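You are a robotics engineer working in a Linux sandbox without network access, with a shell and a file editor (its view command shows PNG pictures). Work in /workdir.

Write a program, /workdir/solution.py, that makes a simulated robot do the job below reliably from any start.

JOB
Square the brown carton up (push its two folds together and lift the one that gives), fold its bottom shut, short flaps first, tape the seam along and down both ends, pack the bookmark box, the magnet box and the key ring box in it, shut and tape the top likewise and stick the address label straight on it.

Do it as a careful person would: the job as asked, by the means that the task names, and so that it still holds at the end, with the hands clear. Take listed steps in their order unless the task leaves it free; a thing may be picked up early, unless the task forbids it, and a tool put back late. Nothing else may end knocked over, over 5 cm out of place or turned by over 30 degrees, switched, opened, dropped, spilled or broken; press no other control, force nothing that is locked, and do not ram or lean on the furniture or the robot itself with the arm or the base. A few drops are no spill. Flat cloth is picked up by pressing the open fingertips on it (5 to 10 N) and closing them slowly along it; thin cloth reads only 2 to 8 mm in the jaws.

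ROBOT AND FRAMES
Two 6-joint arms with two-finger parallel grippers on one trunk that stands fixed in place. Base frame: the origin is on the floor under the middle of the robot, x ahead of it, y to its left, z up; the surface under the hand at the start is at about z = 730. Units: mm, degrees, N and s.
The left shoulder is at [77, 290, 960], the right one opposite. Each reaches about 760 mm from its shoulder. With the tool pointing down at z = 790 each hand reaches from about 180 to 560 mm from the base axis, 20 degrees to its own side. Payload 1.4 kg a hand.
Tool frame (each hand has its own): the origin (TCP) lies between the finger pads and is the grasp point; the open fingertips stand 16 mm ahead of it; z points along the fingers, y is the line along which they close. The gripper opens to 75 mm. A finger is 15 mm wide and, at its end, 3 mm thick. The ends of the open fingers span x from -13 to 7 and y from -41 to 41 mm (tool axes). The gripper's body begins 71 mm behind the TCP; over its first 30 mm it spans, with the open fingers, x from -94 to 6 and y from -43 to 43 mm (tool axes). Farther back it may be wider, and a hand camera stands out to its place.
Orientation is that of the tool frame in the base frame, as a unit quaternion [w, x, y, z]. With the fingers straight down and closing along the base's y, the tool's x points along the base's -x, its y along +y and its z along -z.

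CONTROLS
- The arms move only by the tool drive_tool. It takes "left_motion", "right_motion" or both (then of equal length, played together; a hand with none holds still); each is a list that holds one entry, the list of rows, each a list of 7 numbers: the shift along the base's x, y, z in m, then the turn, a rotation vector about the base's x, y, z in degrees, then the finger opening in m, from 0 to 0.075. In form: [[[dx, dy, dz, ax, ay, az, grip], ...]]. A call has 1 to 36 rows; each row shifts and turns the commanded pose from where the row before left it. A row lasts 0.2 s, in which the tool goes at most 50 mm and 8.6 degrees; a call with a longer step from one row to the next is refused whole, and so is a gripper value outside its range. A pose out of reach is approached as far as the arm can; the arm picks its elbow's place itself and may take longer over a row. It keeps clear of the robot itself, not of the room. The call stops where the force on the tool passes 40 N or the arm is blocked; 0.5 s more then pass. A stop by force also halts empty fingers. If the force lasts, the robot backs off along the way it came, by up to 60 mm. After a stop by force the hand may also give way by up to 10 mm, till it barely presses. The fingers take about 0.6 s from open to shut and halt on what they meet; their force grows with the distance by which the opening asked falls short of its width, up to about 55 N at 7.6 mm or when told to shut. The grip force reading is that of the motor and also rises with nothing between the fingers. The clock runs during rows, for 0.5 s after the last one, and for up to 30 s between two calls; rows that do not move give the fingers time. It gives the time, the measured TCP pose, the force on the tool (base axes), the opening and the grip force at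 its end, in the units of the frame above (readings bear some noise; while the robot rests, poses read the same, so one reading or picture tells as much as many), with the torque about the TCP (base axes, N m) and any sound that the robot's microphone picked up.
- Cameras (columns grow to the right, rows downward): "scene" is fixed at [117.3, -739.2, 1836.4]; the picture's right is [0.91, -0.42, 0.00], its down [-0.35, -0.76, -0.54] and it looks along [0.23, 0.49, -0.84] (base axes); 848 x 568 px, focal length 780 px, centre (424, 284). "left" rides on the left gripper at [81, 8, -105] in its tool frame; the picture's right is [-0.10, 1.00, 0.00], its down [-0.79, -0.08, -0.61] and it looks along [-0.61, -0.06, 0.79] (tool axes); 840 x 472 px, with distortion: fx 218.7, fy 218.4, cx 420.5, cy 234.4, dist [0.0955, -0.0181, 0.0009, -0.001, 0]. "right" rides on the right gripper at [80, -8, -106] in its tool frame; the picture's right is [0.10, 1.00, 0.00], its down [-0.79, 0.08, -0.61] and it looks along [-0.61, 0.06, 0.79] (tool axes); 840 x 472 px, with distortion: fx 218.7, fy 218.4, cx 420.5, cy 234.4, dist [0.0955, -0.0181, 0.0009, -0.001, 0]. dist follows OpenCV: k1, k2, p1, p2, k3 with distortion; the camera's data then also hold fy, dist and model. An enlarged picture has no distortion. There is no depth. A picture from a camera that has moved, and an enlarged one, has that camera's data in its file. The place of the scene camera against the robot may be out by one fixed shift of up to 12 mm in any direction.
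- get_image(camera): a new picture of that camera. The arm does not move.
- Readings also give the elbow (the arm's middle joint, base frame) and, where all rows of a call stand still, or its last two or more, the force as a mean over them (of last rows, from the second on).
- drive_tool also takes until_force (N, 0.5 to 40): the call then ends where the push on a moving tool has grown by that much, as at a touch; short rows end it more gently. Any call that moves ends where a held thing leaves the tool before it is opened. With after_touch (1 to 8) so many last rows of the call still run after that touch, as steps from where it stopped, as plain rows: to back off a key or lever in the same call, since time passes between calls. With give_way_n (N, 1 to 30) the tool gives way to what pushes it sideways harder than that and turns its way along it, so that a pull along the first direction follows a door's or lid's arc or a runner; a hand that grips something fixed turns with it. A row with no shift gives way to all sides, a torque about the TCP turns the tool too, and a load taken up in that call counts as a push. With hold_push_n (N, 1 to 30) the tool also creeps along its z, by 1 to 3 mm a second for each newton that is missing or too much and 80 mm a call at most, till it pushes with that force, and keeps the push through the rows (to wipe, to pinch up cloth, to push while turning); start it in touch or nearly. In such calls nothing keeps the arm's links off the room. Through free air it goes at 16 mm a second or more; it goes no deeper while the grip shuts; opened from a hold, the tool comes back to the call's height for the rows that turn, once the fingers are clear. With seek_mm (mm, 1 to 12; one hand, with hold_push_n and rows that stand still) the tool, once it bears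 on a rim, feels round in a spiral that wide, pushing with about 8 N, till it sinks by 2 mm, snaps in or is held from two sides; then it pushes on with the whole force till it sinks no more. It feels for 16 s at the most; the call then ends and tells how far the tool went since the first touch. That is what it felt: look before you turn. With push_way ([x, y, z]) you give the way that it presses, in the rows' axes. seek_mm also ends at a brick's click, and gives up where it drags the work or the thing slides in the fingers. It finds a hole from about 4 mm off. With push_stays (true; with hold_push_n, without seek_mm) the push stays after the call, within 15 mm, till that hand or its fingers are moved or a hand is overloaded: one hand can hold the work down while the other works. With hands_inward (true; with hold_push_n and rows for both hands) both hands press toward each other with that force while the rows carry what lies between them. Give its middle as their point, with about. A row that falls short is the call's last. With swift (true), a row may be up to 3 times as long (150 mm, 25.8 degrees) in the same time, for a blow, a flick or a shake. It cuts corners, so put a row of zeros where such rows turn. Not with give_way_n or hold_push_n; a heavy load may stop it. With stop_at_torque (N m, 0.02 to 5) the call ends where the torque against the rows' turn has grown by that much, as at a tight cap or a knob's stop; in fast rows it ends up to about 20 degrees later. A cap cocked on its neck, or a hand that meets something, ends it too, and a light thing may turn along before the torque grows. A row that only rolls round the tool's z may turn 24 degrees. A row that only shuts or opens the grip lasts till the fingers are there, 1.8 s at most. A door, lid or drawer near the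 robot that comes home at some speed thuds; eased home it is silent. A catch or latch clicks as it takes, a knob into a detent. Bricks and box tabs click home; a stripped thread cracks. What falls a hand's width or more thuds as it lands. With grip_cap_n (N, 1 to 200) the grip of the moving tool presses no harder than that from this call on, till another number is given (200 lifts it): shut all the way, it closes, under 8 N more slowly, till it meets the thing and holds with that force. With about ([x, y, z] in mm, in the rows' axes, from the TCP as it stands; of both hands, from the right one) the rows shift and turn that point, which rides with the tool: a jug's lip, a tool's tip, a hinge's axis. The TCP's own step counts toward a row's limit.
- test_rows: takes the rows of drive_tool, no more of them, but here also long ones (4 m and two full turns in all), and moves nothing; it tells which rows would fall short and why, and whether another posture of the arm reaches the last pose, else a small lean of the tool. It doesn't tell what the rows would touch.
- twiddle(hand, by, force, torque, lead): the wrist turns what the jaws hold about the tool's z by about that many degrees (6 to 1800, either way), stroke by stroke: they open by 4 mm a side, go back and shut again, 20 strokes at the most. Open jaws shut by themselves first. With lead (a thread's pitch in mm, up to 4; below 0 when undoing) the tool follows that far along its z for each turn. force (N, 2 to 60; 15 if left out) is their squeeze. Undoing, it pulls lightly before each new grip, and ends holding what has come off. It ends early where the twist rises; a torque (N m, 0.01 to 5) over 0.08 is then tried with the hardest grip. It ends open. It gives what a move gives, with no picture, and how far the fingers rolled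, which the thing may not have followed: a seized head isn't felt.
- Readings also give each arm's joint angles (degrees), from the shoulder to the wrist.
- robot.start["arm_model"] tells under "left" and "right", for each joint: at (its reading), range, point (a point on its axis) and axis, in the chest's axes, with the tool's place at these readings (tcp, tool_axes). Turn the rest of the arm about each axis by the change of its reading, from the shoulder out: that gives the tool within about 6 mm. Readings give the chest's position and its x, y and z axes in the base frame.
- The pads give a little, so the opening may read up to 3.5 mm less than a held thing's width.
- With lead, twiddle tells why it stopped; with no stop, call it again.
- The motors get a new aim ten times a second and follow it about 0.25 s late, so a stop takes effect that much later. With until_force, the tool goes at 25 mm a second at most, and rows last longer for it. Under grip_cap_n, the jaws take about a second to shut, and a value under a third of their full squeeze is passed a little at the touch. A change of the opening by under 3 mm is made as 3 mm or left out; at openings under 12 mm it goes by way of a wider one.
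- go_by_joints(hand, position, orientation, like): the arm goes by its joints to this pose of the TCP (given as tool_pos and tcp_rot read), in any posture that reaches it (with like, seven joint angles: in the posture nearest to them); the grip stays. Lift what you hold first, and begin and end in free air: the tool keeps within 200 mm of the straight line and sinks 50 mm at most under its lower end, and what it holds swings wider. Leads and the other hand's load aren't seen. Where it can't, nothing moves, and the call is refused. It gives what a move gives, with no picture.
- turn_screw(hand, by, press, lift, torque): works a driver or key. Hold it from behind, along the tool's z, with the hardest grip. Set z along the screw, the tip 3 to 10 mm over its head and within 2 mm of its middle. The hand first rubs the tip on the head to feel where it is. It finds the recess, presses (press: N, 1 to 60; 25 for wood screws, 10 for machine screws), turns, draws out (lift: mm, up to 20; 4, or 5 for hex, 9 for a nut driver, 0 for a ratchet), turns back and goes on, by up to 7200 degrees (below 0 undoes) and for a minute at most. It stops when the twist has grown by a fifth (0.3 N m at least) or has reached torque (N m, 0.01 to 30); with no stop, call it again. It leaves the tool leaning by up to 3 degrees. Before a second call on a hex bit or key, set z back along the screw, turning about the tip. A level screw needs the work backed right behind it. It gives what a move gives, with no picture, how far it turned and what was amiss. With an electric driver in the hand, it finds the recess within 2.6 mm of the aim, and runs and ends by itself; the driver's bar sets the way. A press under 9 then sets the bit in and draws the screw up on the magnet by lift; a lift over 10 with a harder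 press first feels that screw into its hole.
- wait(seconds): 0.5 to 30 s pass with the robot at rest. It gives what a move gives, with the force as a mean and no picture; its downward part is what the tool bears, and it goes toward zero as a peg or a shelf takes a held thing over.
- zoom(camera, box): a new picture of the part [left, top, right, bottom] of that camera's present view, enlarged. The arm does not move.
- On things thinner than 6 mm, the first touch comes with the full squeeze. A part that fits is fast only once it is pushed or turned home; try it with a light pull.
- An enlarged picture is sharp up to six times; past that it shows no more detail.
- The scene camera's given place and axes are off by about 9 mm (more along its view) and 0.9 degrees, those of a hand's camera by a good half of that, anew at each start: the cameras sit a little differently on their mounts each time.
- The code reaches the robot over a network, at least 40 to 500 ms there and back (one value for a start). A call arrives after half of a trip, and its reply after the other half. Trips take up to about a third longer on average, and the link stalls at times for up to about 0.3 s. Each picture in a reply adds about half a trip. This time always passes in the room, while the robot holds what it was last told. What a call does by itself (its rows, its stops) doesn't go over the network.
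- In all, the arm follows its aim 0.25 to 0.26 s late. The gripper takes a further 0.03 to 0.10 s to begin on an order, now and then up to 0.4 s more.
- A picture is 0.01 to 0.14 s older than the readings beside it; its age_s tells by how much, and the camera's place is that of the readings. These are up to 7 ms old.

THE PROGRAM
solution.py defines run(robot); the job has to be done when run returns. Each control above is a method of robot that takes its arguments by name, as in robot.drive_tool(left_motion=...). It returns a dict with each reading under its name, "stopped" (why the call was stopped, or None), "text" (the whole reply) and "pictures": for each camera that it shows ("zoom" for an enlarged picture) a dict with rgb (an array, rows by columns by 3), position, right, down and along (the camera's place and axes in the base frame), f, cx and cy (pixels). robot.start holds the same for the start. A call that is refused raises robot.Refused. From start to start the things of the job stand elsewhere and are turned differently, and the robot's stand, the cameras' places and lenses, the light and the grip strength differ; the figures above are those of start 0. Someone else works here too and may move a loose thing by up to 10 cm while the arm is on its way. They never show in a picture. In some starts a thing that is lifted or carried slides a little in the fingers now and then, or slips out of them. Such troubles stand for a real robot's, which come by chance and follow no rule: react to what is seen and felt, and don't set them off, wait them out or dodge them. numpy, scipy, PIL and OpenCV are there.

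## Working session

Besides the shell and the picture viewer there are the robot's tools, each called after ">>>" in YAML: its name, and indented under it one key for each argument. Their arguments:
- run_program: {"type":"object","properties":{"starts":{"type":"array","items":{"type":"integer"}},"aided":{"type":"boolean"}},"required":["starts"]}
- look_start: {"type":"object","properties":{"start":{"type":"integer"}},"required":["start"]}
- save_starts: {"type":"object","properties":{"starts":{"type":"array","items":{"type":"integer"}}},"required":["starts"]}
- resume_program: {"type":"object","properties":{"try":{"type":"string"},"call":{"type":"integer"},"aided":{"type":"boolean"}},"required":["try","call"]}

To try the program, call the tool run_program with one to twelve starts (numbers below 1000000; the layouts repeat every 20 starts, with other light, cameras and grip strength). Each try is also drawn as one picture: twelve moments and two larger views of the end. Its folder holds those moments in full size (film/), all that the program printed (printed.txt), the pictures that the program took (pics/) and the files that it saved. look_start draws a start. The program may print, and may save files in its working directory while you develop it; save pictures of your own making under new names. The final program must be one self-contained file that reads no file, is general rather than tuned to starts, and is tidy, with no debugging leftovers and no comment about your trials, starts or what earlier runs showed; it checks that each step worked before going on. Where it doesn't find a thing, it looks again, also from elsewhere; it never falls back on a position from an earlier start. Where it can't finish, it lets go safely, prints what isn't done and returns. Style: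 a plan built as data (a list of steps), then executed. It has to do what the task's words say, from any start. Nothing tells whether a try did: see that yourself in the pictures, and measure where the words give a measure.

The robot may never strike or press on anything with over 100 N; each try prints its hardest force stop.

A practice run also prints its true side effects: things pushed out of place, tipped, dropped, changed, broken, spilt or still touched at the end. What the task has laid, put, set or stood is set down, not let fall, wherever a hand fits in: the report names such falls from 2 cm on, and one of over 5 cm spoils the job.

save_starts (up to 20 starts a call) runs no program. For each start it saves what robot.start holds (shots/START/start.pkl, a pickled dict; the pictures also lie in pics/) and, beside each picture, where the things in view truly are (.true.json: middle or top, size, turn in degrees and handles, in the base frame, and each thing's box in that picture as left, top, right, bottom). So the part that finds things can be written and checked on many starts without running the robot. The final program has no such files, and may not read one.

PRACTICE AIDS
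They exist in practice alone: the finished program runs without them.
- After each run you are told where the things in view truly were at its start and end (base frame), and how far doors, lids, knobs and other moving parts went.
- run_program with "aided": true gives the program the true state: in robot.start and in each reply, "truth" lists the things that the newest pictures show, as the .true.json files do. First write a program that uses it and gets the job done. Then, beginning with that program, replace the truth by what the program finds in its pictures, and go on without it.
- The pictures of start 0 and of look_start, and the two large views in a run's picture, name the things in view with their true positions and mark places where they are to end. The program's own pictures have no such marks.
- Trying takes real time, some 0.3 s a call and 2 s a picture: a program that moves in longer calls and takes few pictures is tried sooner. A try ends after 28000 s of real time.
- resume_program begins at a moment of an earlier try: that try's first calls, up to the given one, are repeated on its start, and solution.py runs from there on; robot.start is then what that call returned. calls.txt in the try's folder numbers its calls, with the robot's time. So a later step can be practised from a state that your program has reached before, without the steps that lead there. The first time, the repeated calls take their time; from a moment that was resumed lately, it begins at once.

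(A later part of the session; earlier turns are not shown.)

View /workdir/w/a.png

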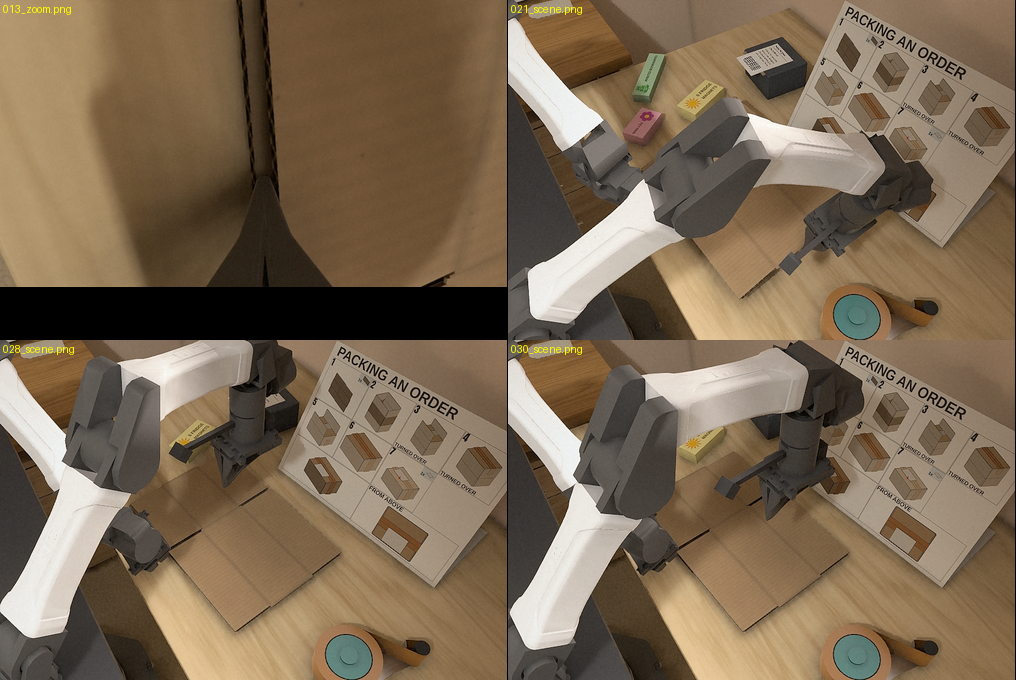

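```bash
cd /workdir/dev; cat > t6.py <<'EOF'
def run(robot):
    b=Bot(robot); b.look('left');b.look('right')
    t=b.truth['brown carton']; Q=Rz(t['yaw']+90); A=V(*t['centre'][:2],730)+Q@[0,110,0]
    RL=Q@Ry(-27)@tool(-90); RR=Q@Rx(22)@tool(0)
    pl=A+Q@[-144,-125,0]-RL@TIP; pr=A+Q@[-55,-392,0]-RR@TIP
    b.go(dict(left=(pl+[0,0,150],RL,0),right=(pr+[0,0,150],RR,0)),dict(left=(pl+[0,0,15],),right=(pr+[0,0,15],)),tag='over')
    touch(b,'right'); shift(b,'right',[0,0,2])
    touch(b,'left'); shift(b,'left',[0,0,7]); shift(b,'left',[20,0,0],v=4,tag='in')
    touch(b,'left'); b.show('pin'); p,R=b.pose('left'); b.go(dict(left=loaded('left',p+[0,0,-1],R,[0,0,-14])),tag='pin')
    b.go(dict(right=(b.cmd['right'][0]+[-2,18,0],)),v=3,tag='right in')
    p0=b.cmd['right'][0]
    for th in (5,10,15,20,25,40,60,80,95,110):
        t=np.radians(th); 
        b.go(dict(right=(p0+Q@[-4,160*(1-np.cos(t))+5,160*np.sin(t)],Q@Rx(22-min(20,max(0,th-50)*.5))@tool(0))),v=6,tag=f'th{th}')
        if th in (25,110): b.look()
        if th==40 and b.truth['left wall']['now']<5: b.look(); return
    b.go(dict(right=(b.cmd['right'][0]+[0,-80,0],)),v=6,tag='release')
    b.go(dict(right=(b.cmd['right'][0]+[0,-60,-30],)),v=6,tag='release')
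    b.look()
    b.wait(3); b.show('w'); b.wait(10); b.show('w')
EOF
./mk t6.py
```

```text
(no output)
```

>>> run_program:
  starts: [7]
  aided: true

```text
start 7: the program ran to its end; ended at 58 s after 28 calls; force stops 0; side effects: none; picture: runs/013_start7/film.png
truly, at the start (base frame, mm): brown carton middle [443.0, -89.0, 732.0], turned -87.0 degrees; bookmark box middle [459.0, 279.0, 742.0], turned 51.0 degrees; brown carton inside top [399.0, -92.0, 813.0], turned -87.0 degrees; magnet box middle [523.0, 127.0, 746.0], turned 24.0 degrees; key ring box middle [373.0, 126.0, 744.0], turned -145.0 degrees; address label middle [695.0, 114.0, 805.0], turned -94.0 degrees; brown carton left bottom flap middle [354.0, -64.0, 738.0], turned to 0.0 degrees (shut 90.0, open 0.0); brown carton front bottom flap middle [352.0, -94.0, 732.0], turned to 0.0 degrees (shut 90.0, open 0.0); brown carton left wall middle [441.0, -59.0, 738.0], turned to 2.0 degrees (shut 90.0, open 0.0); brown carton back bottom flap middle [361.0, -254.0, 741.0], turned to 0.0 degrees (shut 90.0, open 0.0); brown carton right bottom flap middle [367.0, -284.0, 735.0], turned to -0.0 degrees (shut 90.0, open 0.0); brown carton back wall middle [452.0, -249.0, 741.0], turned to 178.0 degrees (shut 90.0, open 0.0); brown carton left top flap middle [529.0, -54.0, 738.0], turned to 0.0 degrees (shut 90.0, open 0.0); brown carton front top flap middle [534.0, -84.0, 732.0], turned to 0.0 degrees (shut 90.0, open 0.0); brown carton right wall middle [454.0, -279.0, 735.0], turned to 2.0 degrees (shut 90.0, open 0.0); chipboard gift tag middle [170.0, 690.0, 761.0], turned 6.0 degrees
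truly, at the end (base frame, mm): brown carton middle [461.0, -36.0, 732.0], turned -92.0 degrees; bookmark box middle [459.0, 279.0, 742.0], turned 51.0 degrees; brown carton inside top [417.0, -35.0, 813.0], turned -92.0 degrees; magnet box middle [524.0, 130.0, 746.0], turned 20.0 degrees; key ring box middle [373.0, 126.0, 744.0], turned -145.0 degrees; address label middle [695.0, 114.0, 805.0], turned -94.0 degrees; brown carton front bottom flap middle [370.0, -34.0, 732.0], turned to 1.0 degrees (shut 90.0, open 0.0); brown carton back bottom flap middle [365.0, -192.0, 755.0], turned to 0.3 degrees (shut 90.0, open 0.0); brown carton left bottom flap middle [375.0, -3.0, 746.0], turned to -0.7 degrees (shut 90.0, open 0.0); brown carton right bottom flap middle [368.0, -223.0, 742.0], turned to 0.3 degrees (shut 90.0, open 0.0); brown carton right wall middle [455.0, -226.0, 742.0], turned to 7.1 degrees (shut 90.0, open 0.0); brown carton back wall middle [456.0, -195.0, 755.0], turned to 172.9 degrees (shut 90.0, open 0.0); brown carton left wall middle [462.0, -6.0, 745.0], turned to 7.1 degrees (shut 90.0, open 0.0); brown carton right top flap middle [543.0, -229.0, 742.0], turned to -0.1 degrees (shut 90.0, open 0.0); brown carton back top flap middle [548.0, -198.0, 755.0], turned to 0.1 degrees (shut 90.0, open 0.0); brown carton front top flap middle [552.0, -39.0, 732.0], turned to 0.8 degrees (shut 90.0, open 0.0)
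truly, parts that move: brown carton left bottom flap turns from 90 (shut) to 0 (open) degrees: 0 at the start, -0.8 to 0.1 on the way, -0.7 at the end; brown carton front bottom flap turns from 90 (shut) to 0 (open) degrees: 0 at the start, 0 to 1.1 on the way, 1 at the end; brown carton left wall turns from 90 (shut) to 0 (open) degrees: 2 at the start, 2 to 38.2 on the way, 7.1 at the end; brown carton back bottom flap turns from 90 (shut) to 0 (open) degrees: 0 at the start, 0 to 4.5 on the way, 0.3 at the end; brown carton right bottom flap turns from 90 (shut) to 0 (open) degrees: -0 at the start, -1.7 to 0.3 on the way, 0.3 at the end; brown carton back wall turns from 90 (shut) to 0 (open) degrees: 178 at the start, 141.8 to 178 on the way, 172.9 at the end; brown carton left top flap turns from 90 (shut) to 0 (open) degrees: 0 at the start, -0.2 to 0 on the way, -0.2 at the end; brown carton front top flap turns from 90 (shut) to 0 (open) degrees: 0 at the start, 0 to 0.9 on the way, 0.8 at the end
```

```bash
cd /workdir; dev/L 170 | grep -v 'hand): F'; dev/mont.py - pics 3 0.6 2:
```

```text
#3 over t=7 L[ 292.6 -117.   761.4] F[-0.9  0.   0.1] g0 R[ 404.4 -379.7  762.3] F[-0.3 -0.4  0.4] g0 in[399, -92, 813] y-87 w2 b:0,-0,0,0 t:0,-0,0,0
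#8 in t=14 L[ 312.6 -116.5  756.5] F[ 0.7 -1.8 -0.4] g0 in[405, -91, 813] y-88 w2 b:0,-0,0,0 t:0,-0,0,0
#9 pin t=16 L[ 312.5 -116.2  752.2] F[-0.1 -2.3  2.2] g0 R[ 405.  -380.6  745.3] F[ 1.4 -0.6  1.8] g0 in[405, -91, 814] y-88 w2 b:0,-0,-0,0 t:0,-0,0,0
#10 pin t=17 L[ 310.9 -115.5  748.6] F[-2.5  0.1 13.5] g0 in[405, -91, 814] y-88 w2 b:0,-0,-0,0 t:0,-0,0,0
#11 right in t=19 R[ 404.2 -370.8  745.1] F[ 1.3 -6.1  5.8] g0 in[405, -91, 814] y-88 w2 b:0,-0,-0,0 t:0,-0,0,0
#12 th5 t=20 R[ 404.3 -369.6  753.2] F[ 0.6 -4.  -1.4] g0 in[405, -91, 814] y-88 w5 b:0,-0,-0,0 t:0,-0,0,0
#13 th10 t=21 R[ 404.6 -368.   766.4] F[ 0.7 -4.4 -1. ] g0 in[405, -91, 814] y-88 w9 b:0,-0,-0,0 t:0,-0,0,0
#14 th15 t=22 R[ 404.6 -365.   780.7] F[ 2.  -3.8 -0.6] g0 in[405, -91, 814] y-88 w14 b:0,-0,-0,0 t:0,-0,0,0
#15 th20 t=24 R[ 404.6 -361.4  793.4] F[ 0.9 -4.  -1.8] g0 in[405, -91, 814] y-88 w19 b:0,-0,-0,0 t:0,-0,0,0
#16 th25 t=25 R[ 404.3 -356.   806. ] F[ 0.2 -5.9  0. ] g0 in[405, -91, 813] y-88 w24 b:0,-0,-0,0 t:0,-0,0,0
#18 th40 t=27 R[ 404.3 -334.3  840.4] F[ 3.3 -5.  -1.3] g0 in[404, -89, 814] y-88 w38 b:0,-2,0,4 t:0,-0,0,0
#19 th60 t=30 R[ 399.  -282.6  879.4] F[0.1 0.1 0.9] g0 in[415, -35, 815] y-91 w8 b:-1,0,1,0 t:-0,-0,1,0
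#20 th80 t=33 R[ 390.6 -225.4  900.4] F[ 0.2  1.2 -1. ] g0 in[417, -35, 813] y-92 w7 b:-1,0,1,0 t:-0,-0,1,0
#21 th95 t=35 R[ 389.4 -183.1  904.9] F[-2.6 -1.   0. ] g0 in[417, -35, 813] y-92 w7 b:-1,0,1,0 t:-0,-0,1,0
#22 th110 t=37 R[ 385.6 -142.7  896.3] F[-1.4 -0.2  0.3] g0 in[417, -35, 813] y-92 w7 b:-1,0,1,0 t:-0,-0,1,0
#24 release t=41 R[ 387.3 -221.7  895.8] F[2.  0.7 0.2] g0 in[417, -35, 813] y-92 w7 b:-1,0,1,0 t:-0,-0,1,0
#25 release t=44 R[ 387.4 -281.1  866.9] F[-0.4 -0.5  1.5] g0 in[417, -35, 813] y-92 w7 b:-1,0,1,0 t:-0,-0,1,0
#27 w t=48 L[ 311.8 -110.9  746.1] F[-1.6 -0.3 12. ] g0 R[ 387.3 -281.1  866.9] F[0.  0.  0.6] g0 in[417, -35, 813] y-92 w7 b:-1,0,1,0 t:-0,-0,1,0
#28 w t=58 L[ 311.8 -110.9  746.1] F[-1.2  0.2 11. ] g0 R[ 387.3 -281.1  866.9] F[-0.5  0.5  1.2] g0 in[417, -35, 813] y-92 w7 b:-1,0,1,0 t:-0,-0,1,0
/workdir/runs/013_start7 3 (1524, 340)
```

View /workdir/w/a.png

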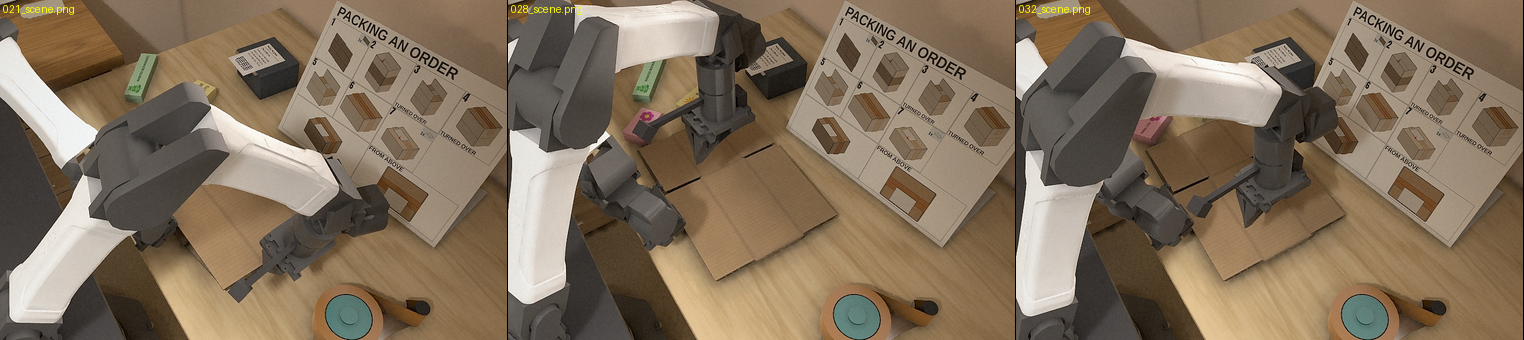

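```bash
cd /workdir; ls . dev runs; cat dev/kin.py; cat dev/lib.py
```

```text
.:
__pycache__
dev
pics
runs
shots
solution.py
start0
w

dev:
L
an.py
cam.py
kin.py
lib.py
mk
mont.py
t1.py
t2.py
t3.py
t4.py
t5.py
t6.py

runs:
002_start3
003_start10
004_start10
005_start10
006_start10
007_start10
008_start10
009_start10
010_start10
011_start10
012_start7
013_start7
import numpy as np
from scipy.spatial.transform import Rotation as Rot
np.set_printoptions(precision=1,suppress=True,linewidth=200)
BASE={'left':np.array([60.,300.,960.]),'right':np.array([60.,-300.,960.])}
LIM=np.array([[-148,173],[-88,118],[2,175],[-88,88],[2,178],[-118,118]],float)
def rv(v): return Rot.from_rotvec(np.radians(np.asarray(v,float))).as_matrix()
def Rz(a): return rv([0,0,a])
def Ry(a): return rv([0,a,0])
def Rx(a): return rv([a,0,0])
def unit(v):
    v=np.asarray(v,float); return v/np.linalg.norm(v)
def quat2R(q): return Rot.from_quat([q[1],q[2],q[3],q[0]]).as_matrix()
def R2quat(R):
    q=Rot.from_matrix(R).as_quat(); return [q[3],q[0],q[1],q[2]]
def frame(z,x):
    z=unit(z); x=np.asarray(x,float); x=unit(x-z*(x@z)); return np.column_stack([x,np.cross(z,x),z])
DOWN=frame([0,0,-1],[-1,0,0])
T0=np.array([[0,0,1],[0,1,0],[-1,0,0.]])
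def fk(h,q,full=False):
    s=1 if h=='right' else -1
    R=Rz(s*q[0]); p=BASE[h]+R@[20,0,0]; pts=[p]
    R=R@Ry(q[1]); p=p+R@[0,0,264]; pts.append(p)
    R=R@Ry(q[2]-90); p=p+R@[245,0,60]; pts.append(p)
    R=R@Ry(q[3]); p=p+R@[74,0,0]; pts.append(p)
    R=R@Rz(-s*(q[4]-90))@Rx(s*q[5]); p=p+R@[166.3,0,-44]; pts.append(p)
    return (p,R@T0,pts) if full else (p,R@T0)
def ik(h,p,R):
    """joint angles and the least margin to a limit (deg); None when out of reach"""
    s=1 if h=='right' else -1
    w=np.asarray(p,float)-44*R[:,0]-166.3*R[:,2]-BASE[h]
    a=np.degrees(np.arctan2(w[1],w[0])); Q=Rz(-a); w=Q@w; z=Q@R[:,2]
    pitch=np.degrees(np.arctan2(-z[2],z[0])); yaw=np.degrees(np.arcsin(np.clip(z[1],-1,1)))
    r=w[0]-20-74*np.cos(np.radians(pitch)); hgt=w[2]+74*np.sin(np.radians(pitch))
    d=np.hypot(r,hgt); L1=264; L2=np.hypot(245,60)
    c=(d*d-L1*L1-L2*L2)/(2*L1*L2)
    if abs(c)>1: return None,-(d-L1-L2)/3-10
    e=np.degrees(np.arccos(c))
    q2=np.degrees(np.arctan2(r,hgt))-np.degrees(np.arctan2(L2*np.sin(np.radians(e)),L1+L2*c))
    q3=e+np.degrees(np.arctan2(60,245))
    q4=(pitch-(q2+q3-90)+180)%360-180
    M=(Rz(a)@Ry(pitch)@Rz(yaw)).T@R@T0.T
    q=np.array([s*a,q2,q3,q4,90-s*yaw,s*np.degrees(np.arctan2(M[2,1],M[1,1]))])
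    return q,min((q-LIM[:,0]).min(),(LIM[:,1]-q).min(),e)
def jac(h,q):
    """6x6: mm and rad of the TCP per rad of the joints"""
    p,R=fk(h,q); J=np.zeros((6,6))
    for j in range(6):
        p2,R2=fk(h,q+0.01*np.eye(6)[j]); J[:3,j]=p2-p; J[3:,j]=Rot.from_matrix(R2@R.T).as_rotvec()
    return J/np.radians(.01)
if __name__=='__main__':
    import pickle
    for s in range(5):
        S=pickle.load(open(f'/workdir/shots/{s}/start.pkl','rb'))
        for h in BASE:
            q=np.array(S[h+'_joint angles'])[[0,1,3,4,5,6]]
            p,R=fk(h,q); print(p-S[h+'_tool_pos'],Rot.from_matrix(R.T@quat2R(S[h+'_tcp_rot'])).magnitude()*57.3, ik(h,S[h+'_tool_pos'],quat2R(S[h+'_tcp_rot']))[0]-q)
import cv2, pickle
H=('left','right')
def rotvec(R): return np.degrees(Rot.from_matrix(R).as_rotvec())
def V(*a): return np.array(a,float)
class Bot:
    def __init__(s,robot):
        s.rb=robot; s.r=robot.start
        if 'left_tool_pos' not in s.r: s.r=robot.wait(seconds=0.5)
        s.cmd={h:s.pose(h) for h in H}
        s.g={h:(s.r[h+'_finger_gap'] if s.r[h+'_finger_force']<5 else 0) for h in H}
        s.truth={}; s.note(robot.start); s.n=0
    def note(s,r):
        for t in r.get('truth',[]): s.truth[t['name'].replace('brown carton ','')]=t
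    def pose(s,h): return np.array(s.r[h+'_tool_pos']),quat2R(s.r[h+'_tcp_rot'])
    def force(s,h): return np.array(s.r[h+'_contact_force'])
    def sync(s,h): s.cmd[h]=s.pose(h)
    def go(s,*steps,v=25,w=7,tag=None,**kw):
        """each step: dict(left=(p,R,g), right=..., n=rows); None keeps"""
        hands=[h for h in H if any(h in st for st in steps)]
        cur={h:(s.cmd[h][0],s.cmd[h][1],s.g[h]) for h in hands}
        seq={h:[] for h in hands}
        for st in steps:
            tgt={}; n=st.get('n',1)
            for h in hands:
                t=tuple(st.get(h,()))+(None,)*3
                tgt[h]=tuple(c if x is None else x for c,x in zip(cur[h],t[:3]))
                n=max(n,int(np.ceil(np.linalg.norm(tgt[h][0]-cur[h][0])/st.get('v',v)-1e-6)),int(np.ceil(np.linalg.norm(rotvec(tgt[h][1]@cur[h][1].T))/w-1e-6)))
            for h in hands:
                dr=rotvec(tgt[h][1]@cur[h][1].T)
                for i in range(1,n+1):
                    seq[h].append((cur[h][0]+(np.asarray(tgt[h][0])-cur[h][0])*i/n,rv(dr*i/n)@cur[h][1],tgt[h][2]))
                cur[h]=(np.asarray(tgt[h][0],float),tgt[h][1],tgt[h][2])
        N=len(seq[hands[0]])
        for h in hands:
            bad=[(i,ik(h,p,R)) for i,(p,R,g) in enumerate(seq[h]) if ik(h,p,R)[1]<0]
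            if bad: print('  !! unreachable',tag,h,len(bad),bad[-1],seq[h][bad[-1][0]][0])
        for a in range(0,N,36):
            args={}
            for h in hands:
                rows=[]; p0,R0=s.cmd[h]
                for p,R,g in seq[h][a:a+36]:
                    rows.append([*((p-p0)/1000).tolist(),*rotvec(R@R0.T).tolist(),float(np.clip(g,0,75))/1000]); p0,R0=p,R
                args[h+'_motion']=[rows]; s.cmd[h]=(p0,R0); s.g[h]=g
            s.r=s.rb.drive_tool(**args,**kw); s.note(s.r); s.n+=1
            extra=[l for l in s.r['text'].split('\n') if not l.startswith(('left_','right_','time_s','chest','left joints','right joints','stops so far'))]
            if extra: print('  >>',tag,s.n,' | '.join(extra)[:260])
            pickle.dump(({k:v for k,v in s.r.items() if k not in('pictures',)},dict(s.cmd)),_rec); _rec.flush()
            if s.r['stopped'] or any('short' in l for l in extra):
                for h in hands: s.sync(h)
                if s.r['stopped']: break
        if tag: s.show(tag,hands)
        return s.r['stopped']
    def joints(s,h,p,R,**kw):
        s.r=s.rb.go_by_joints(hand=h,position=list(map(float,p)),orientation=list(map(float,R2quat(R))),**kw); s.note(s.r); s.n+=1; s.sync(h)
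    def show(s,tag,hands=H):
        print(f'#{s.n} {tag} t={s.r["time_s"]:.0f}',*[f'{h[0].upper()}{s.pose(h)[0]} F{s.force(h)} g{s.r[h+"_finger_gap"]:.0f}' for h in hands],s.angles())
    def angles(s):
        T=s.truth; o=''
        f=lambda n:(f'{T[n]["now"]:.0f}' if n in T else '?')
        if 'inside' in T: o+=f'in{T["inside"]["top"]} y{T["inside"]["yaw"]:.0f} '
        o+='w'+f('left wall')
        for e in('bottom','top'): o+=' '+e[0]+':'+','.join(f(f'{a} {e} flap') for a in('left','right','front','back'))
        return o
    def look(s,cam='scene',box=None):
        r=s.rb.get_image(camera=cam) if box is None else s.rb.zoom(camera=cam,box=[int(b) for b in box]); s.note(r); s.n+=1
        return r['pictures'][cam if box is None else 'zoom']
    def zoom_at(s,p,size,cam='scene'):
        c=s.rb.start['pictures']['scene'] if 'scene' in s.rb.start['pictures'] else s.look()
        d=np.asarray(p)-c['position']; z=d@c['along']; u=c['cx']+c['f']*(d@c['right'])/z; v=c['cy']+c['f']*(d@c['down'])/z; r=min(c['f']*size/z/2,283)
        u=np.clip(u,1.49*r,848-1.49*r); v=np.clip(v,r,568-r)
        return s.look('scene',[u-1.49*r,v-r,u+1.49*r,v+r])
    def wait(s,t):
        s.r=s.rb.wait(seconds=t); s.note(s.r); s.n+=1
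def tool(az,tilt=0,roll=0):
    """fingers down, leaning by tilt toward heading az; at roll 0 the camera is behind"""
    return Rz(az)@Ry(-tilt)@DOWN@Rz(roll)
import builtins
_log=open('log.txt','w')
def print(*a,**k): builtins.print(*a,**k,file=_log,flush=True)
_rec=open('rec.pkl','wb')
KJ=np.array([300,300,300,25,17,10.])
def loaded(h,p,R,F,at=(3,0,16)):
    """the aim that leaves the hand at p,R while it pushes with F at the tool point `at`"""
    q=ik(h,p,R)[0]; J=jac(h,q); F=np.asarray(F,float)
    tau=J[:3].T@F/1000+J[3:].T@np.cross(R@np.asarray(at,float)/1000,F)
    return fk(h,q+np.degrees(tau/KJ))
TIP=V(3,0,16)
def touch(b,h,d=30,f=4):
    b.go({h:(b.cmd[h][0]+[0,0,-d],)},v=4,until_force=f); return b.pose(h)[0][2]
def shift(b,h,d,**kw): return b.go({h:(b.cmd[h][0]+d,)},**kw)
```

```bash
cd /workdir; cat dev/t6.py; cat dev/mk dev/L dev/mont.py dev/an.py dev/cam.py; cat shots/7/pics/*scene*.true.json | head -c 6000
```

```text
def run(robot):
    b=Bot(robot); b.look('left');b.look('right')
    t=b.truth['brown carton']; Q=Rz(t['yaw']+90); A=V(*t['centre'][:2],730)+Q@[0,110,0]
    RL=Q@Ry(-27)@tool(-90); RR=Q@Rx(22)@tool(0)
    pl=A+Q@[-144,-125,0]-RL@TIP; pr=A+Q@[-55,-392,0]-RR@TIP
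    b.go(dict(left=(pl+[0,0,150],RL,0),right=(pr+[0,0,150],RR,0)),dict(left=(pl+[0,0,15],),right=(pr+[0,0,15],)),tag='over')
    touch(b,'right'); shift(b,'right',[0,0,2])
    touch(b,'left'); shift(b,'left',[0,0,7]); shift(b,'left',[20,0,0],v=4,tag='in')
    touch(b,'left'); b.show('pin'); p,R=b.pose('left'); b.go(dict(left=loaded('left',p+[0,0,-1],R,[0,0,-14])),tag='pin')
    b.go(dict(right=(b.cmd['right'][0]+[-2,18,0],)),v=3,tag='right in')
    p0=b.cmd['right'][0]
    for th in (5,10,15,20,25,40,60,80,95,110):
        t=np.radians(th); 
        b.go(dict(right=(p0+Q@[-4,160*(1-np.cos(t))+5,160*np.sin(t)],Q@Rx(22-min(20,max(0,th-50)*.5))@tool(0))),v=6,tag=f'th{th}')
        if th in (25,110): b.look()
        if th==40 and b.truth['left wall']['now']<5: b.look(); return
    b.go(dict(right=(b.cmd['right'][0]+[0,-80,0],)),v=6,tag='release')
    b.go(dict(right=(b.cmd['right'][0]+[0,-60,-30],)),v=6,tag='release')
    b.look()
    b.wait(3); b.show('w'); b.wait(10); b.show('w')
#!/bin/bash
cd /workdir/dev; (sed '/^if __name__/,$d' kin.py; cat lib.py; cat "$@") > ../solution.py; python3 -m py_compile ../solution.py
#!/bin/bash
d=$(ls -td /workdir/runs/* | head -1); cat $(find $d -name log.txt) | sed 's/the force on the tool changed by as much.*/F/; s/\.0,/,/g; s/\.0]/]/g' | cut -c1-${1:-220}
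#!/usr/bin/env python3
"""mont.py [run] [film|pics] [cols] [scale] [idx...] -> w/a.png"""
import sys,glob,os
from PIL import Image,ImageDraw
a=sys.argv[1:]
run=sorted(glob.glob('/workdir/runs/*'),key=os.path.getmtime)[-1] if not a or a[0]=='-' else glob.glob(f'/workdir/runs/{a[0]}*')[0]
sub=a[1] if len(a)>1 else 'pics'; cols=int(a[2]) if len(a)>2 else 3; sc=float(a[3]) if len(a)>3 else .6
fs=sorted(glob.glob(f'{run}/{sub}/*.png'))
if sub=='pics': fs=[f for f in fs if not os.path.basename(f).startswith('000')]
if len(a)>4:
    sel=[]
    for x in a[4:]:
        if ':' in x: sel+=fs[slice(*[int(y) if y else None for y in x.split(':')])]
        else: sel.append(fs[int(x)])
    fs=sel
W,Hh=int(848*sc),int(568*sc)
im=Image.new('RGB',(W*cols,Hh*((len(fs)+cols-1)//cols)))
for i,f in enumerate(fs):
    b=Image.open(f).convert('RGB'); k=min(W/b.width,Hh/b.height); b=b.resize((int(b.width*k),int(b.height*k)),Image.LANCZOS).point(lambda v:255*(v/255)**.8)
    ImageDraw.Draw(b).text((3,3),os.path.basename(f),fill=(255,255,0)); im.paste(b,((i%cols)*W,(i//cols)*Hh))
im.save('/workdir/w/a.png'); print(run,len(fs),im.size)
from kin import *
import pickle,glob,os,sys
def recs(run=None):
    d=sorted(glob.glob('/workdir/runs/*'),key=os.path.getmtime)[-1] if run is None else glob.glob(f'/workdir/runs/{run}*')[0]
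    f=open(glob.glob(d+'/**/rec.pkl',recursive=True)[0],'rb'); o=[]
    while True:
        try: o.append(pickle.load(f))
        except EOFError: return o
def project(c,P):
    d=np.asarray(P,float)-c['position']; z=d@np.asarray(c['along']); zz=np.maximum(z,1e-3)
    x=(d@np.asarray(c['right']))/zz; y=(d@np.asarray(c['down']))/zz
    if c.get('dist') is not None:
        k1,k2,p1,p2,k3=c['dist']; r2=np.minimum(x*x+y*y,4.5); k=1+k1*r2+k2*r2*r2
        x,y=x*k+2*p1*x*y+p2*(r2+2*x*x),y*k+p1*(r2+2*y*y)+2*p2*x*y
    return np.stack([c['cx']+c['f']*x,c['cy']+c.get('fy',c['f'])*y],-1),z
def ortho(c,z=730,x0=800,y0=400,W=1200,Hh=750,res=1.):
    u,v=np.meshgrid(np.arange(int(W/res)),np.arange(int(Hh/res)))
    P=np.stack([x0-v*res,y0-u*res,np.full(u.shape,float(z))],-1)
    uv,d=project(c,P); uv[d<10]=-100
    return cv2.remap(c['rgb'],uv[...,0].astype('f4'),uv[...,1].astype('f4'),cv2.INTER_LINEAR)
{"time_s": 0.0, "things": [{"name": "brown carton", "centre": [443.0, -89.0, 732.0], "size": [220.0, 101.0, 4.0], "yaw": -87.0, "tilt": 0, "foot_top_z": [730.0, 733.0]}, {"name": "bookmark box", "centre": [459.0, 279.0, 742.0], "size": [160.0, 42.0, 24.0], "yaw": 51.0, "tilt": 0, "foot_top_z": [730.0, 754.0]}, {"name": "brown carton inside", "top": [399.0, -92.0, 813.0], "size": [208.0, 148.0], "yaw": -87.0}, {"name": "magnet box", "centre": [523.0, 127.0, 746.0], "size": [110.0, 55.0, 32.0], "yaw": 24.0, "tilt": 0, "foot_top_z": [730.0, 762.0], "box": [282, 133, 362, 207]}, {"name": "key ring box", "centre": [373.0, 126.0, 744.0], "size": [85.0, 52.0, 28.0], "yaw": -145.0, "tilt": 0, "foot_top_z": [730.0, 758.0], "box": [191, 201, 239, 245]}, {"name": "address label", "centre": [695.0, 114.0, 805.0], "size": [76.0, 114.0, 0.0], "yaw": -94.0, "tilt": 0, "foot_top_z": [804.0, 806.0],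 "box": [382, 73, 477, 127]}, {"name": "brown carton left bottom flap", "centre": [354.0, -64.0, 738.0], "handles": [[323.0, -92.0, 739.0]], "moves": "turns", "axis": [0.06, -1.0, 0.03], "pivot": [395.0, -62.0, 738.0], "now": 0.0, "shut_open": [90.0, 0.0], "box": [219, 262, 338, 373]}, {"name": "brown carton front bottom flap", "centre": [352.0, -94.0, 732.0], "handles": [[318.0, -61.0, 732.0]], "moves": "turns", "axis": [-0.06, 1.0, 0.0], "pivot": [393.0, -92.0, 732.0], "now": 0.0, "shut_open": [90.0, 0.0], "box": [217, 293, 336, 416]}, {"name": "brown carton left wall", "centre": [441.0, -59.0, 738.0], "moves": "turns", "axis": [-1.0, -0.06, 0.0], "pivot": [446.0, -139.0, 739.0], "now": 2.0, "shut_open": [90.0, 0.0], "box": [273, 229, 404, 340]}, {"name": "brown carton back bottom flap", "centre": [361.0, -254.0, 741.0], "handles": [[331.0, -292.0, 741.0]], "moves": "turns", "axis": [0.06, -1.0, 0.0], "pivot": [402.0, -252.0, 741.0], "now": 0.0, "shut_open": [90.0, 0.0], "box": [279, 343, 448, 524]}, {"name": "brown carton right bottom flap", "centre": [367.0, -284.0, 735.0], "handles": [[333.0, -260.0, 734.0]], "moves": "turns", "axis": [-0.06, 1.0, -0.03], "pivot": [408.0, -282.0, 735.0], "now": -0.0, "shut_open": [90.0, 0.0], "box": [388, 480, 448, 523]}, {"name": "brown carton back wall", "centre": [452.0, -249.0, 741.0], "moves": "turns", "axis": [-1.0, -0.06, 0.0], "pivot": [459.0, -359.0, 739.0], "now": 178.0, "shut_open": [90.0, 0.0], "box": [336, 301, 524, 482]}, {"name": "brown carton left top flap", "centre": [529.0, -54.0, 738.0], "handles": [[561.0, -52.0, 738.0]], "moves": "turns", "axis": [-0.06, 1.0, -0.03], "pivot": [488.0, -56.0, 738.0], "now": 0.0, "shut_open": [90.0, 0.0], "box": [336, 205, 454, 301]}, {"name": "brown carton front top flap", "centre":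 [534.0, -84.0, 732.0], "handles": [[567.0, -82.0, 732.0]], "moves": "turns", "axis": [0.06, -1.0, 0.0], "pivot": [494.0, -86.0, 732.0], "now": 0.0, "shut_open": [90.0, 0.0], "box": [387, 206, 456, 302]}, {"name": "brown carton right wall", "centre": [454.0, -279.0, 735.0], "moves": "turns", "axis": [-1.0, -0.06, 0.0], "pivot": [450.0, -199.0, 733.0], "now": 2.0, "shut_open": [90.0, 0.0], "box": [453, 433, 521, 481]}, {"name": "chipboard gift tag", "centre": [170.0, 690.0, 761.0], "size": [120.0, 76.0, 2.0], "yaw": 6.0, "tilt": 0, "foot_top_z": [760.0, 762.0]}]}
```

View /workdir/start0/pics/000_scene.png

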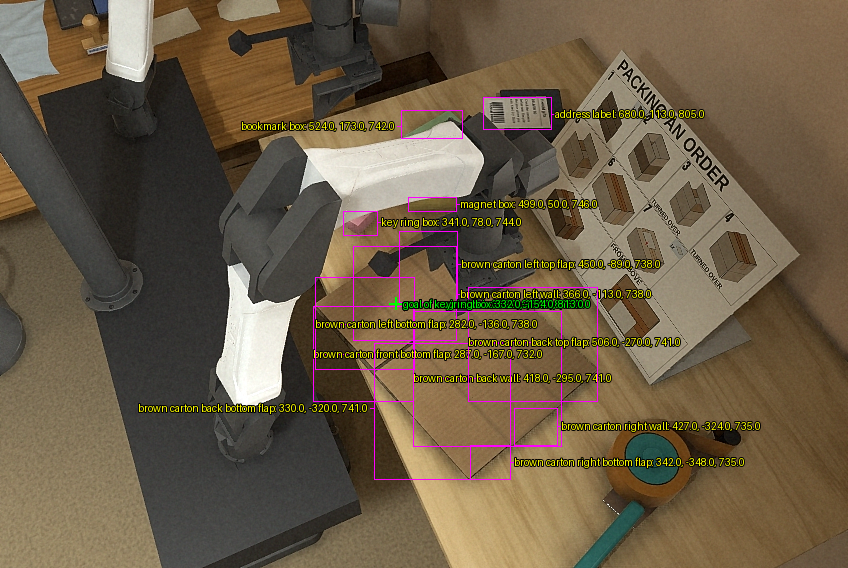

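```bash
cd /workdir; cat runs/013_start7/printed.txt | head -50; cat runs/013_start7/log.txt | cut -c1-200; cat runs/013_start7/calls.txt | cut -c1-150; ls w pics
```

```text
#3 over t=7 L[ 292.6 -117.   761.4] F[-0.9  0.   0.1] g0 R[ 404.4 -379.7  762.3] F[-0.3 -0.4  0.4] g0 in[399.0, -92.0, 813.0] y-87 w2 b:0,-0,0,0 t:0,-0,0,0
  >> None 4 stopped in row 7 (right hand): the force on the tool changed by as much as was asked; the commanded pose now lies on the row's line, as far along as the tool got
  >> None 6 stopped in row 6 (left hand): the force on the tool changed by as much as was asked; the commanded pose now lies on the row's line, as far along as the tool got
#8 in t=14 L[ 312.6 -116.5  756.5] F[ 0.7 -1.8 -0.4] g0 in[405.0, -91.0, 813.0] y-88 w2 b:0,-0,0,0 t:0,-0,0,0
  >> None 9 stopped in row 3 (left hand): the force on the tool changed by as much as was asked; the commanded pose now lies on the row's line, as far along as the tool got
#9 pin t=16 L[ 312.5 -116.2  752.2] F[-0.1 -2.3  2.2] g0 R[ 405.  -380.6  745.3] F[ 1.4 -0.6  1.8] g0 in[405.0, -91.0, 814.0] y-88 w2 b:0,-0,-0,0 t:0,-0,0,0
#10 pin t=17 L[ 310.9 -115.5  748.6] F[-2.5  0.1 13.5] g0 in[405.0, -91.0, 814.0] y-88 w2 b:0,-0,-0,0 t:0,-0,0,0
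#11 right in t=19 R[ 404.2 -370.8  745.1] F[ 1.3 -6.1  5.8] g0 in[405.0, -91.0, 814.0] y-88 w2 b:0,-0,-0,0 t:0,-0,0,0
#12 th5 t=20 R[ 404.3 -369.6  753.2] F[ 0.6 -4.  -1.4] g0 in[405.0, -91.0, 814.0] y-88 w5 b:0,-0,-0,0 t:0,-0,0,0
#13 th10 t=21 R[ 404.6 -368.   766.4] F[ 0.7 -4.4 -1. ] g0 in[405.0, -91.0, 814.0] y-88 w9 b:0,-0,-0,0 t:0,-0,0,0
#14 th15 t=22 R[ 404.6 -365.   780.7] F[ 2.  -3.8 -0.6] g0 in[405.0, -91.0, 814.0] y-88 w14 b:0,-0,-0,0 t:0,-0,0,0
#15 th20 t=24 R[ 404.6 -361.4  793.4] F[ 0.9 -4.  -1.8] g0 in[405.0, -91.0, 814.0] y-88 w19 b:0,-0,-0,0 t:0,-0,0,0
#16 th25 t=25 R[ 404.3 -356.   806. ] F[ 0.2 -5.9  0. ] g0 in[405.0, -91.0, 813.0] y-88 w24 b:0,-0,-0,0 t:0,-0,0,0
#18 th40 t=27 R[ 404.3 -334.3  840.4] F[ 3.3 -5.  -1.3] g0 in[404.0, -89.0, 814.0] y-88 w38 b:0,-2,0,4 t:0,-0,0,0
#19 th60 t=30 R[ 399.  -282.6  879.4] F[0.1 0.1 0.9] g0 in[415.0, -35.0, 815.0] y-91 w8 b:-1,0,1,0 t:-0,-0,1,0
#20 th80 t=33 R[ 390.6 -225.4  900.4] F[ 0.2  1.2 -1. ] g0 in[417.0, -35.0, 813.0] y-92 w7 b:-1,0,1,0 t:-0,-0,1,0
#21 th95 t=35 R[ 389.4 -183.1  904.9] F[-2.6 -1.   0. ] g0 in[417.0, -35.0, 813.0] y-92 w7 b:-1,0,1,0 t:-0,-0,1,0
#22 th110 t=37 R[ 385.6 -142.7  896.3] F[-1.4 -0.2  0.3] g0 in[417.0, -35.0, 813.0] y-92 w7 b:-1,0,1,0 t:-0,-0,1,0
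#24 release t=41 R[ 387.3 -221.7  895.8] F[2.  0.7 0.2] g0 in[417.0, -35.0, 813.0] y-92 w7 b:-1,0,1,0 t:-0,-0,1,0
#25 release t=44 R[ 387.4 -281.1  866.9] F[-0.4 -0.5  1.5] g0 in[417.0, -35.0, 813.0] y-92 w7 b:-1,0,1,0 t:-0,-0,1,0
#27 w t=48 L[ 311.8 -110.9  746.1] F[-1.6 -0.3 12. ] g0 R[ 387.3 -281.1  866.9] F[0.  0.  0.6] g0 in[417.0, -35.0, 813.0] y-92 w7 b:-1,0,1,0 t:-0,-0,1,0
#28 w t=58 L[ 311.8 -110.9  746.1] F[-1.2  0.2 11. ] g0 R[ 387.3 -281.1  866.9] F[-0.5  0.5  1.2] g0 in[417.0, -35.0, 813.0] y-92 w7 b:-1,0,1,0 t:-0,-0,1,0
1 0.1 s get_image
2 0.4 s get_image
3 7.1 s drive_tool
4 9.1 s drive_tool
5 9.9 s drive_tool
6 11.8 s drive_tool
7 12.7 s drive_tool
8 14.4 s drive_tool
9 15.7 s drive_tool
10 16.6 s drive_tool
11 18.6 s drive_tool
12 19.9 s drive_tool
13 21.2 s drive_tool
14 22.5 s drive_tool
15 23.8 s drive_tool
16 25.0 s drive_tool
17 25.2 s get_image
18 27.4 s drive_tool
19 30.1 s drive_tool
20 32.7 s drive_tool
21 34.8 s drive_tool
22 37.0 s drive_tool
23 37.2 s get_image
24 40.7 s drive_tool
25 43.8 s drive_tool
26 43.9 s get_image
27 47.7 s wait
28 58.3 s wait
pics:

w:
a.png
b.png
m0.png
m12.png
m16.png
m4.png
m8.png
```

```bash
cd /workdir; cat > dev/t7.py <<'E'
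def run(robot):
    b=Bot(robot)
    b.go(dict(right=(V(300,-500,960),tool(-20,10),75)),tag='look'); b.look('right')
    print([k for k in b.truth]); 
    k=[k for k in b.truth if 'gun' in k or 'tape' in k]
    for n in k: print(b.truth[n])
    t=b.truth[k[0]]; c=V(*t['centre']); Q=Rz(t['yaw'])
    def view(cam,at,size):
        d=unit(at-cam); r=unit(np.cross(d,[0,0,1])) if abs(d[2])<.99 else -Q[:,1]
        best=None
        for a in range(0,360,15):
            rr=rv(d*a)@r; dn=np.cross(d,rr)
            C=np.column_stack([rr,dn,d]); Ct=np.column_stack([unit([.1,1,0]),unit([-.79,.08,-.61]),unit([-.61,.06,.79])])
            R=Rot.from_matrix(C@Ct.T).as_matrix(); p=cam-R@[80,-8,-106]; q,m=ik('right',p,R)
            if q is None: continue
            low=min((p+R@x)[2] for x in([0,0,16],[-94,0,-71],[0,41,16],[0,-41,16]))
            if low<800 or (rv(d*a)@r)@r<-2: continue
            m=min(m,20)-abs((a+180)%360-180)/30
            if best is None or m>best[0]: best=(m,p,R)
        if best is None or best[0]<-5: print('no view',cam); return
        b.go(dict(right=(best[1],best[2],75)),tag='v')
        s=218*size/np.linalg.norm(at-cam)
        b.look('right',[420-s*.89,234-s*.5,420+s*.89,234+s*.5])
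    view(c+[0,0,230],c,260)
    view(c+Q@[80,0,190],c+Q@[100,0,0],130)
    view(c+Q@[90,130,170],c+Q@[110,0,0],150)
    view(c+Q@[60,-130,170],c+Q@[110,0,0],150)
    view(c+Q@[-100,-120,170],c+Q@[-30,0,0],200)
    view(c+Q@[190,-20,190],c+Q@[110,0,0],150)
E
dev/mk t7.py; python3 - <<'E'
import json,glob
for s in range(20):
    for f in glob.glob(f'/workdir/shots/{s}/pics/*.true.json'):
        for t in json.load(open(f))['things']:
            if 'gun' in t['name']: print(s,t); break
        else: continue
        break
E
```

```text
18 {'name': 'teal tape gun', 'centre': [368.0, -621.0, 759.0], 'size': [307.0, 125.0, 58.0], 'yaw': 2.0, 'tilt': 0, 'foot_top_z': [730.0, 788.0], 'handles': [[275.0, -641.0, 759.0]], 'box': [619, 142, 741, 226]}
```

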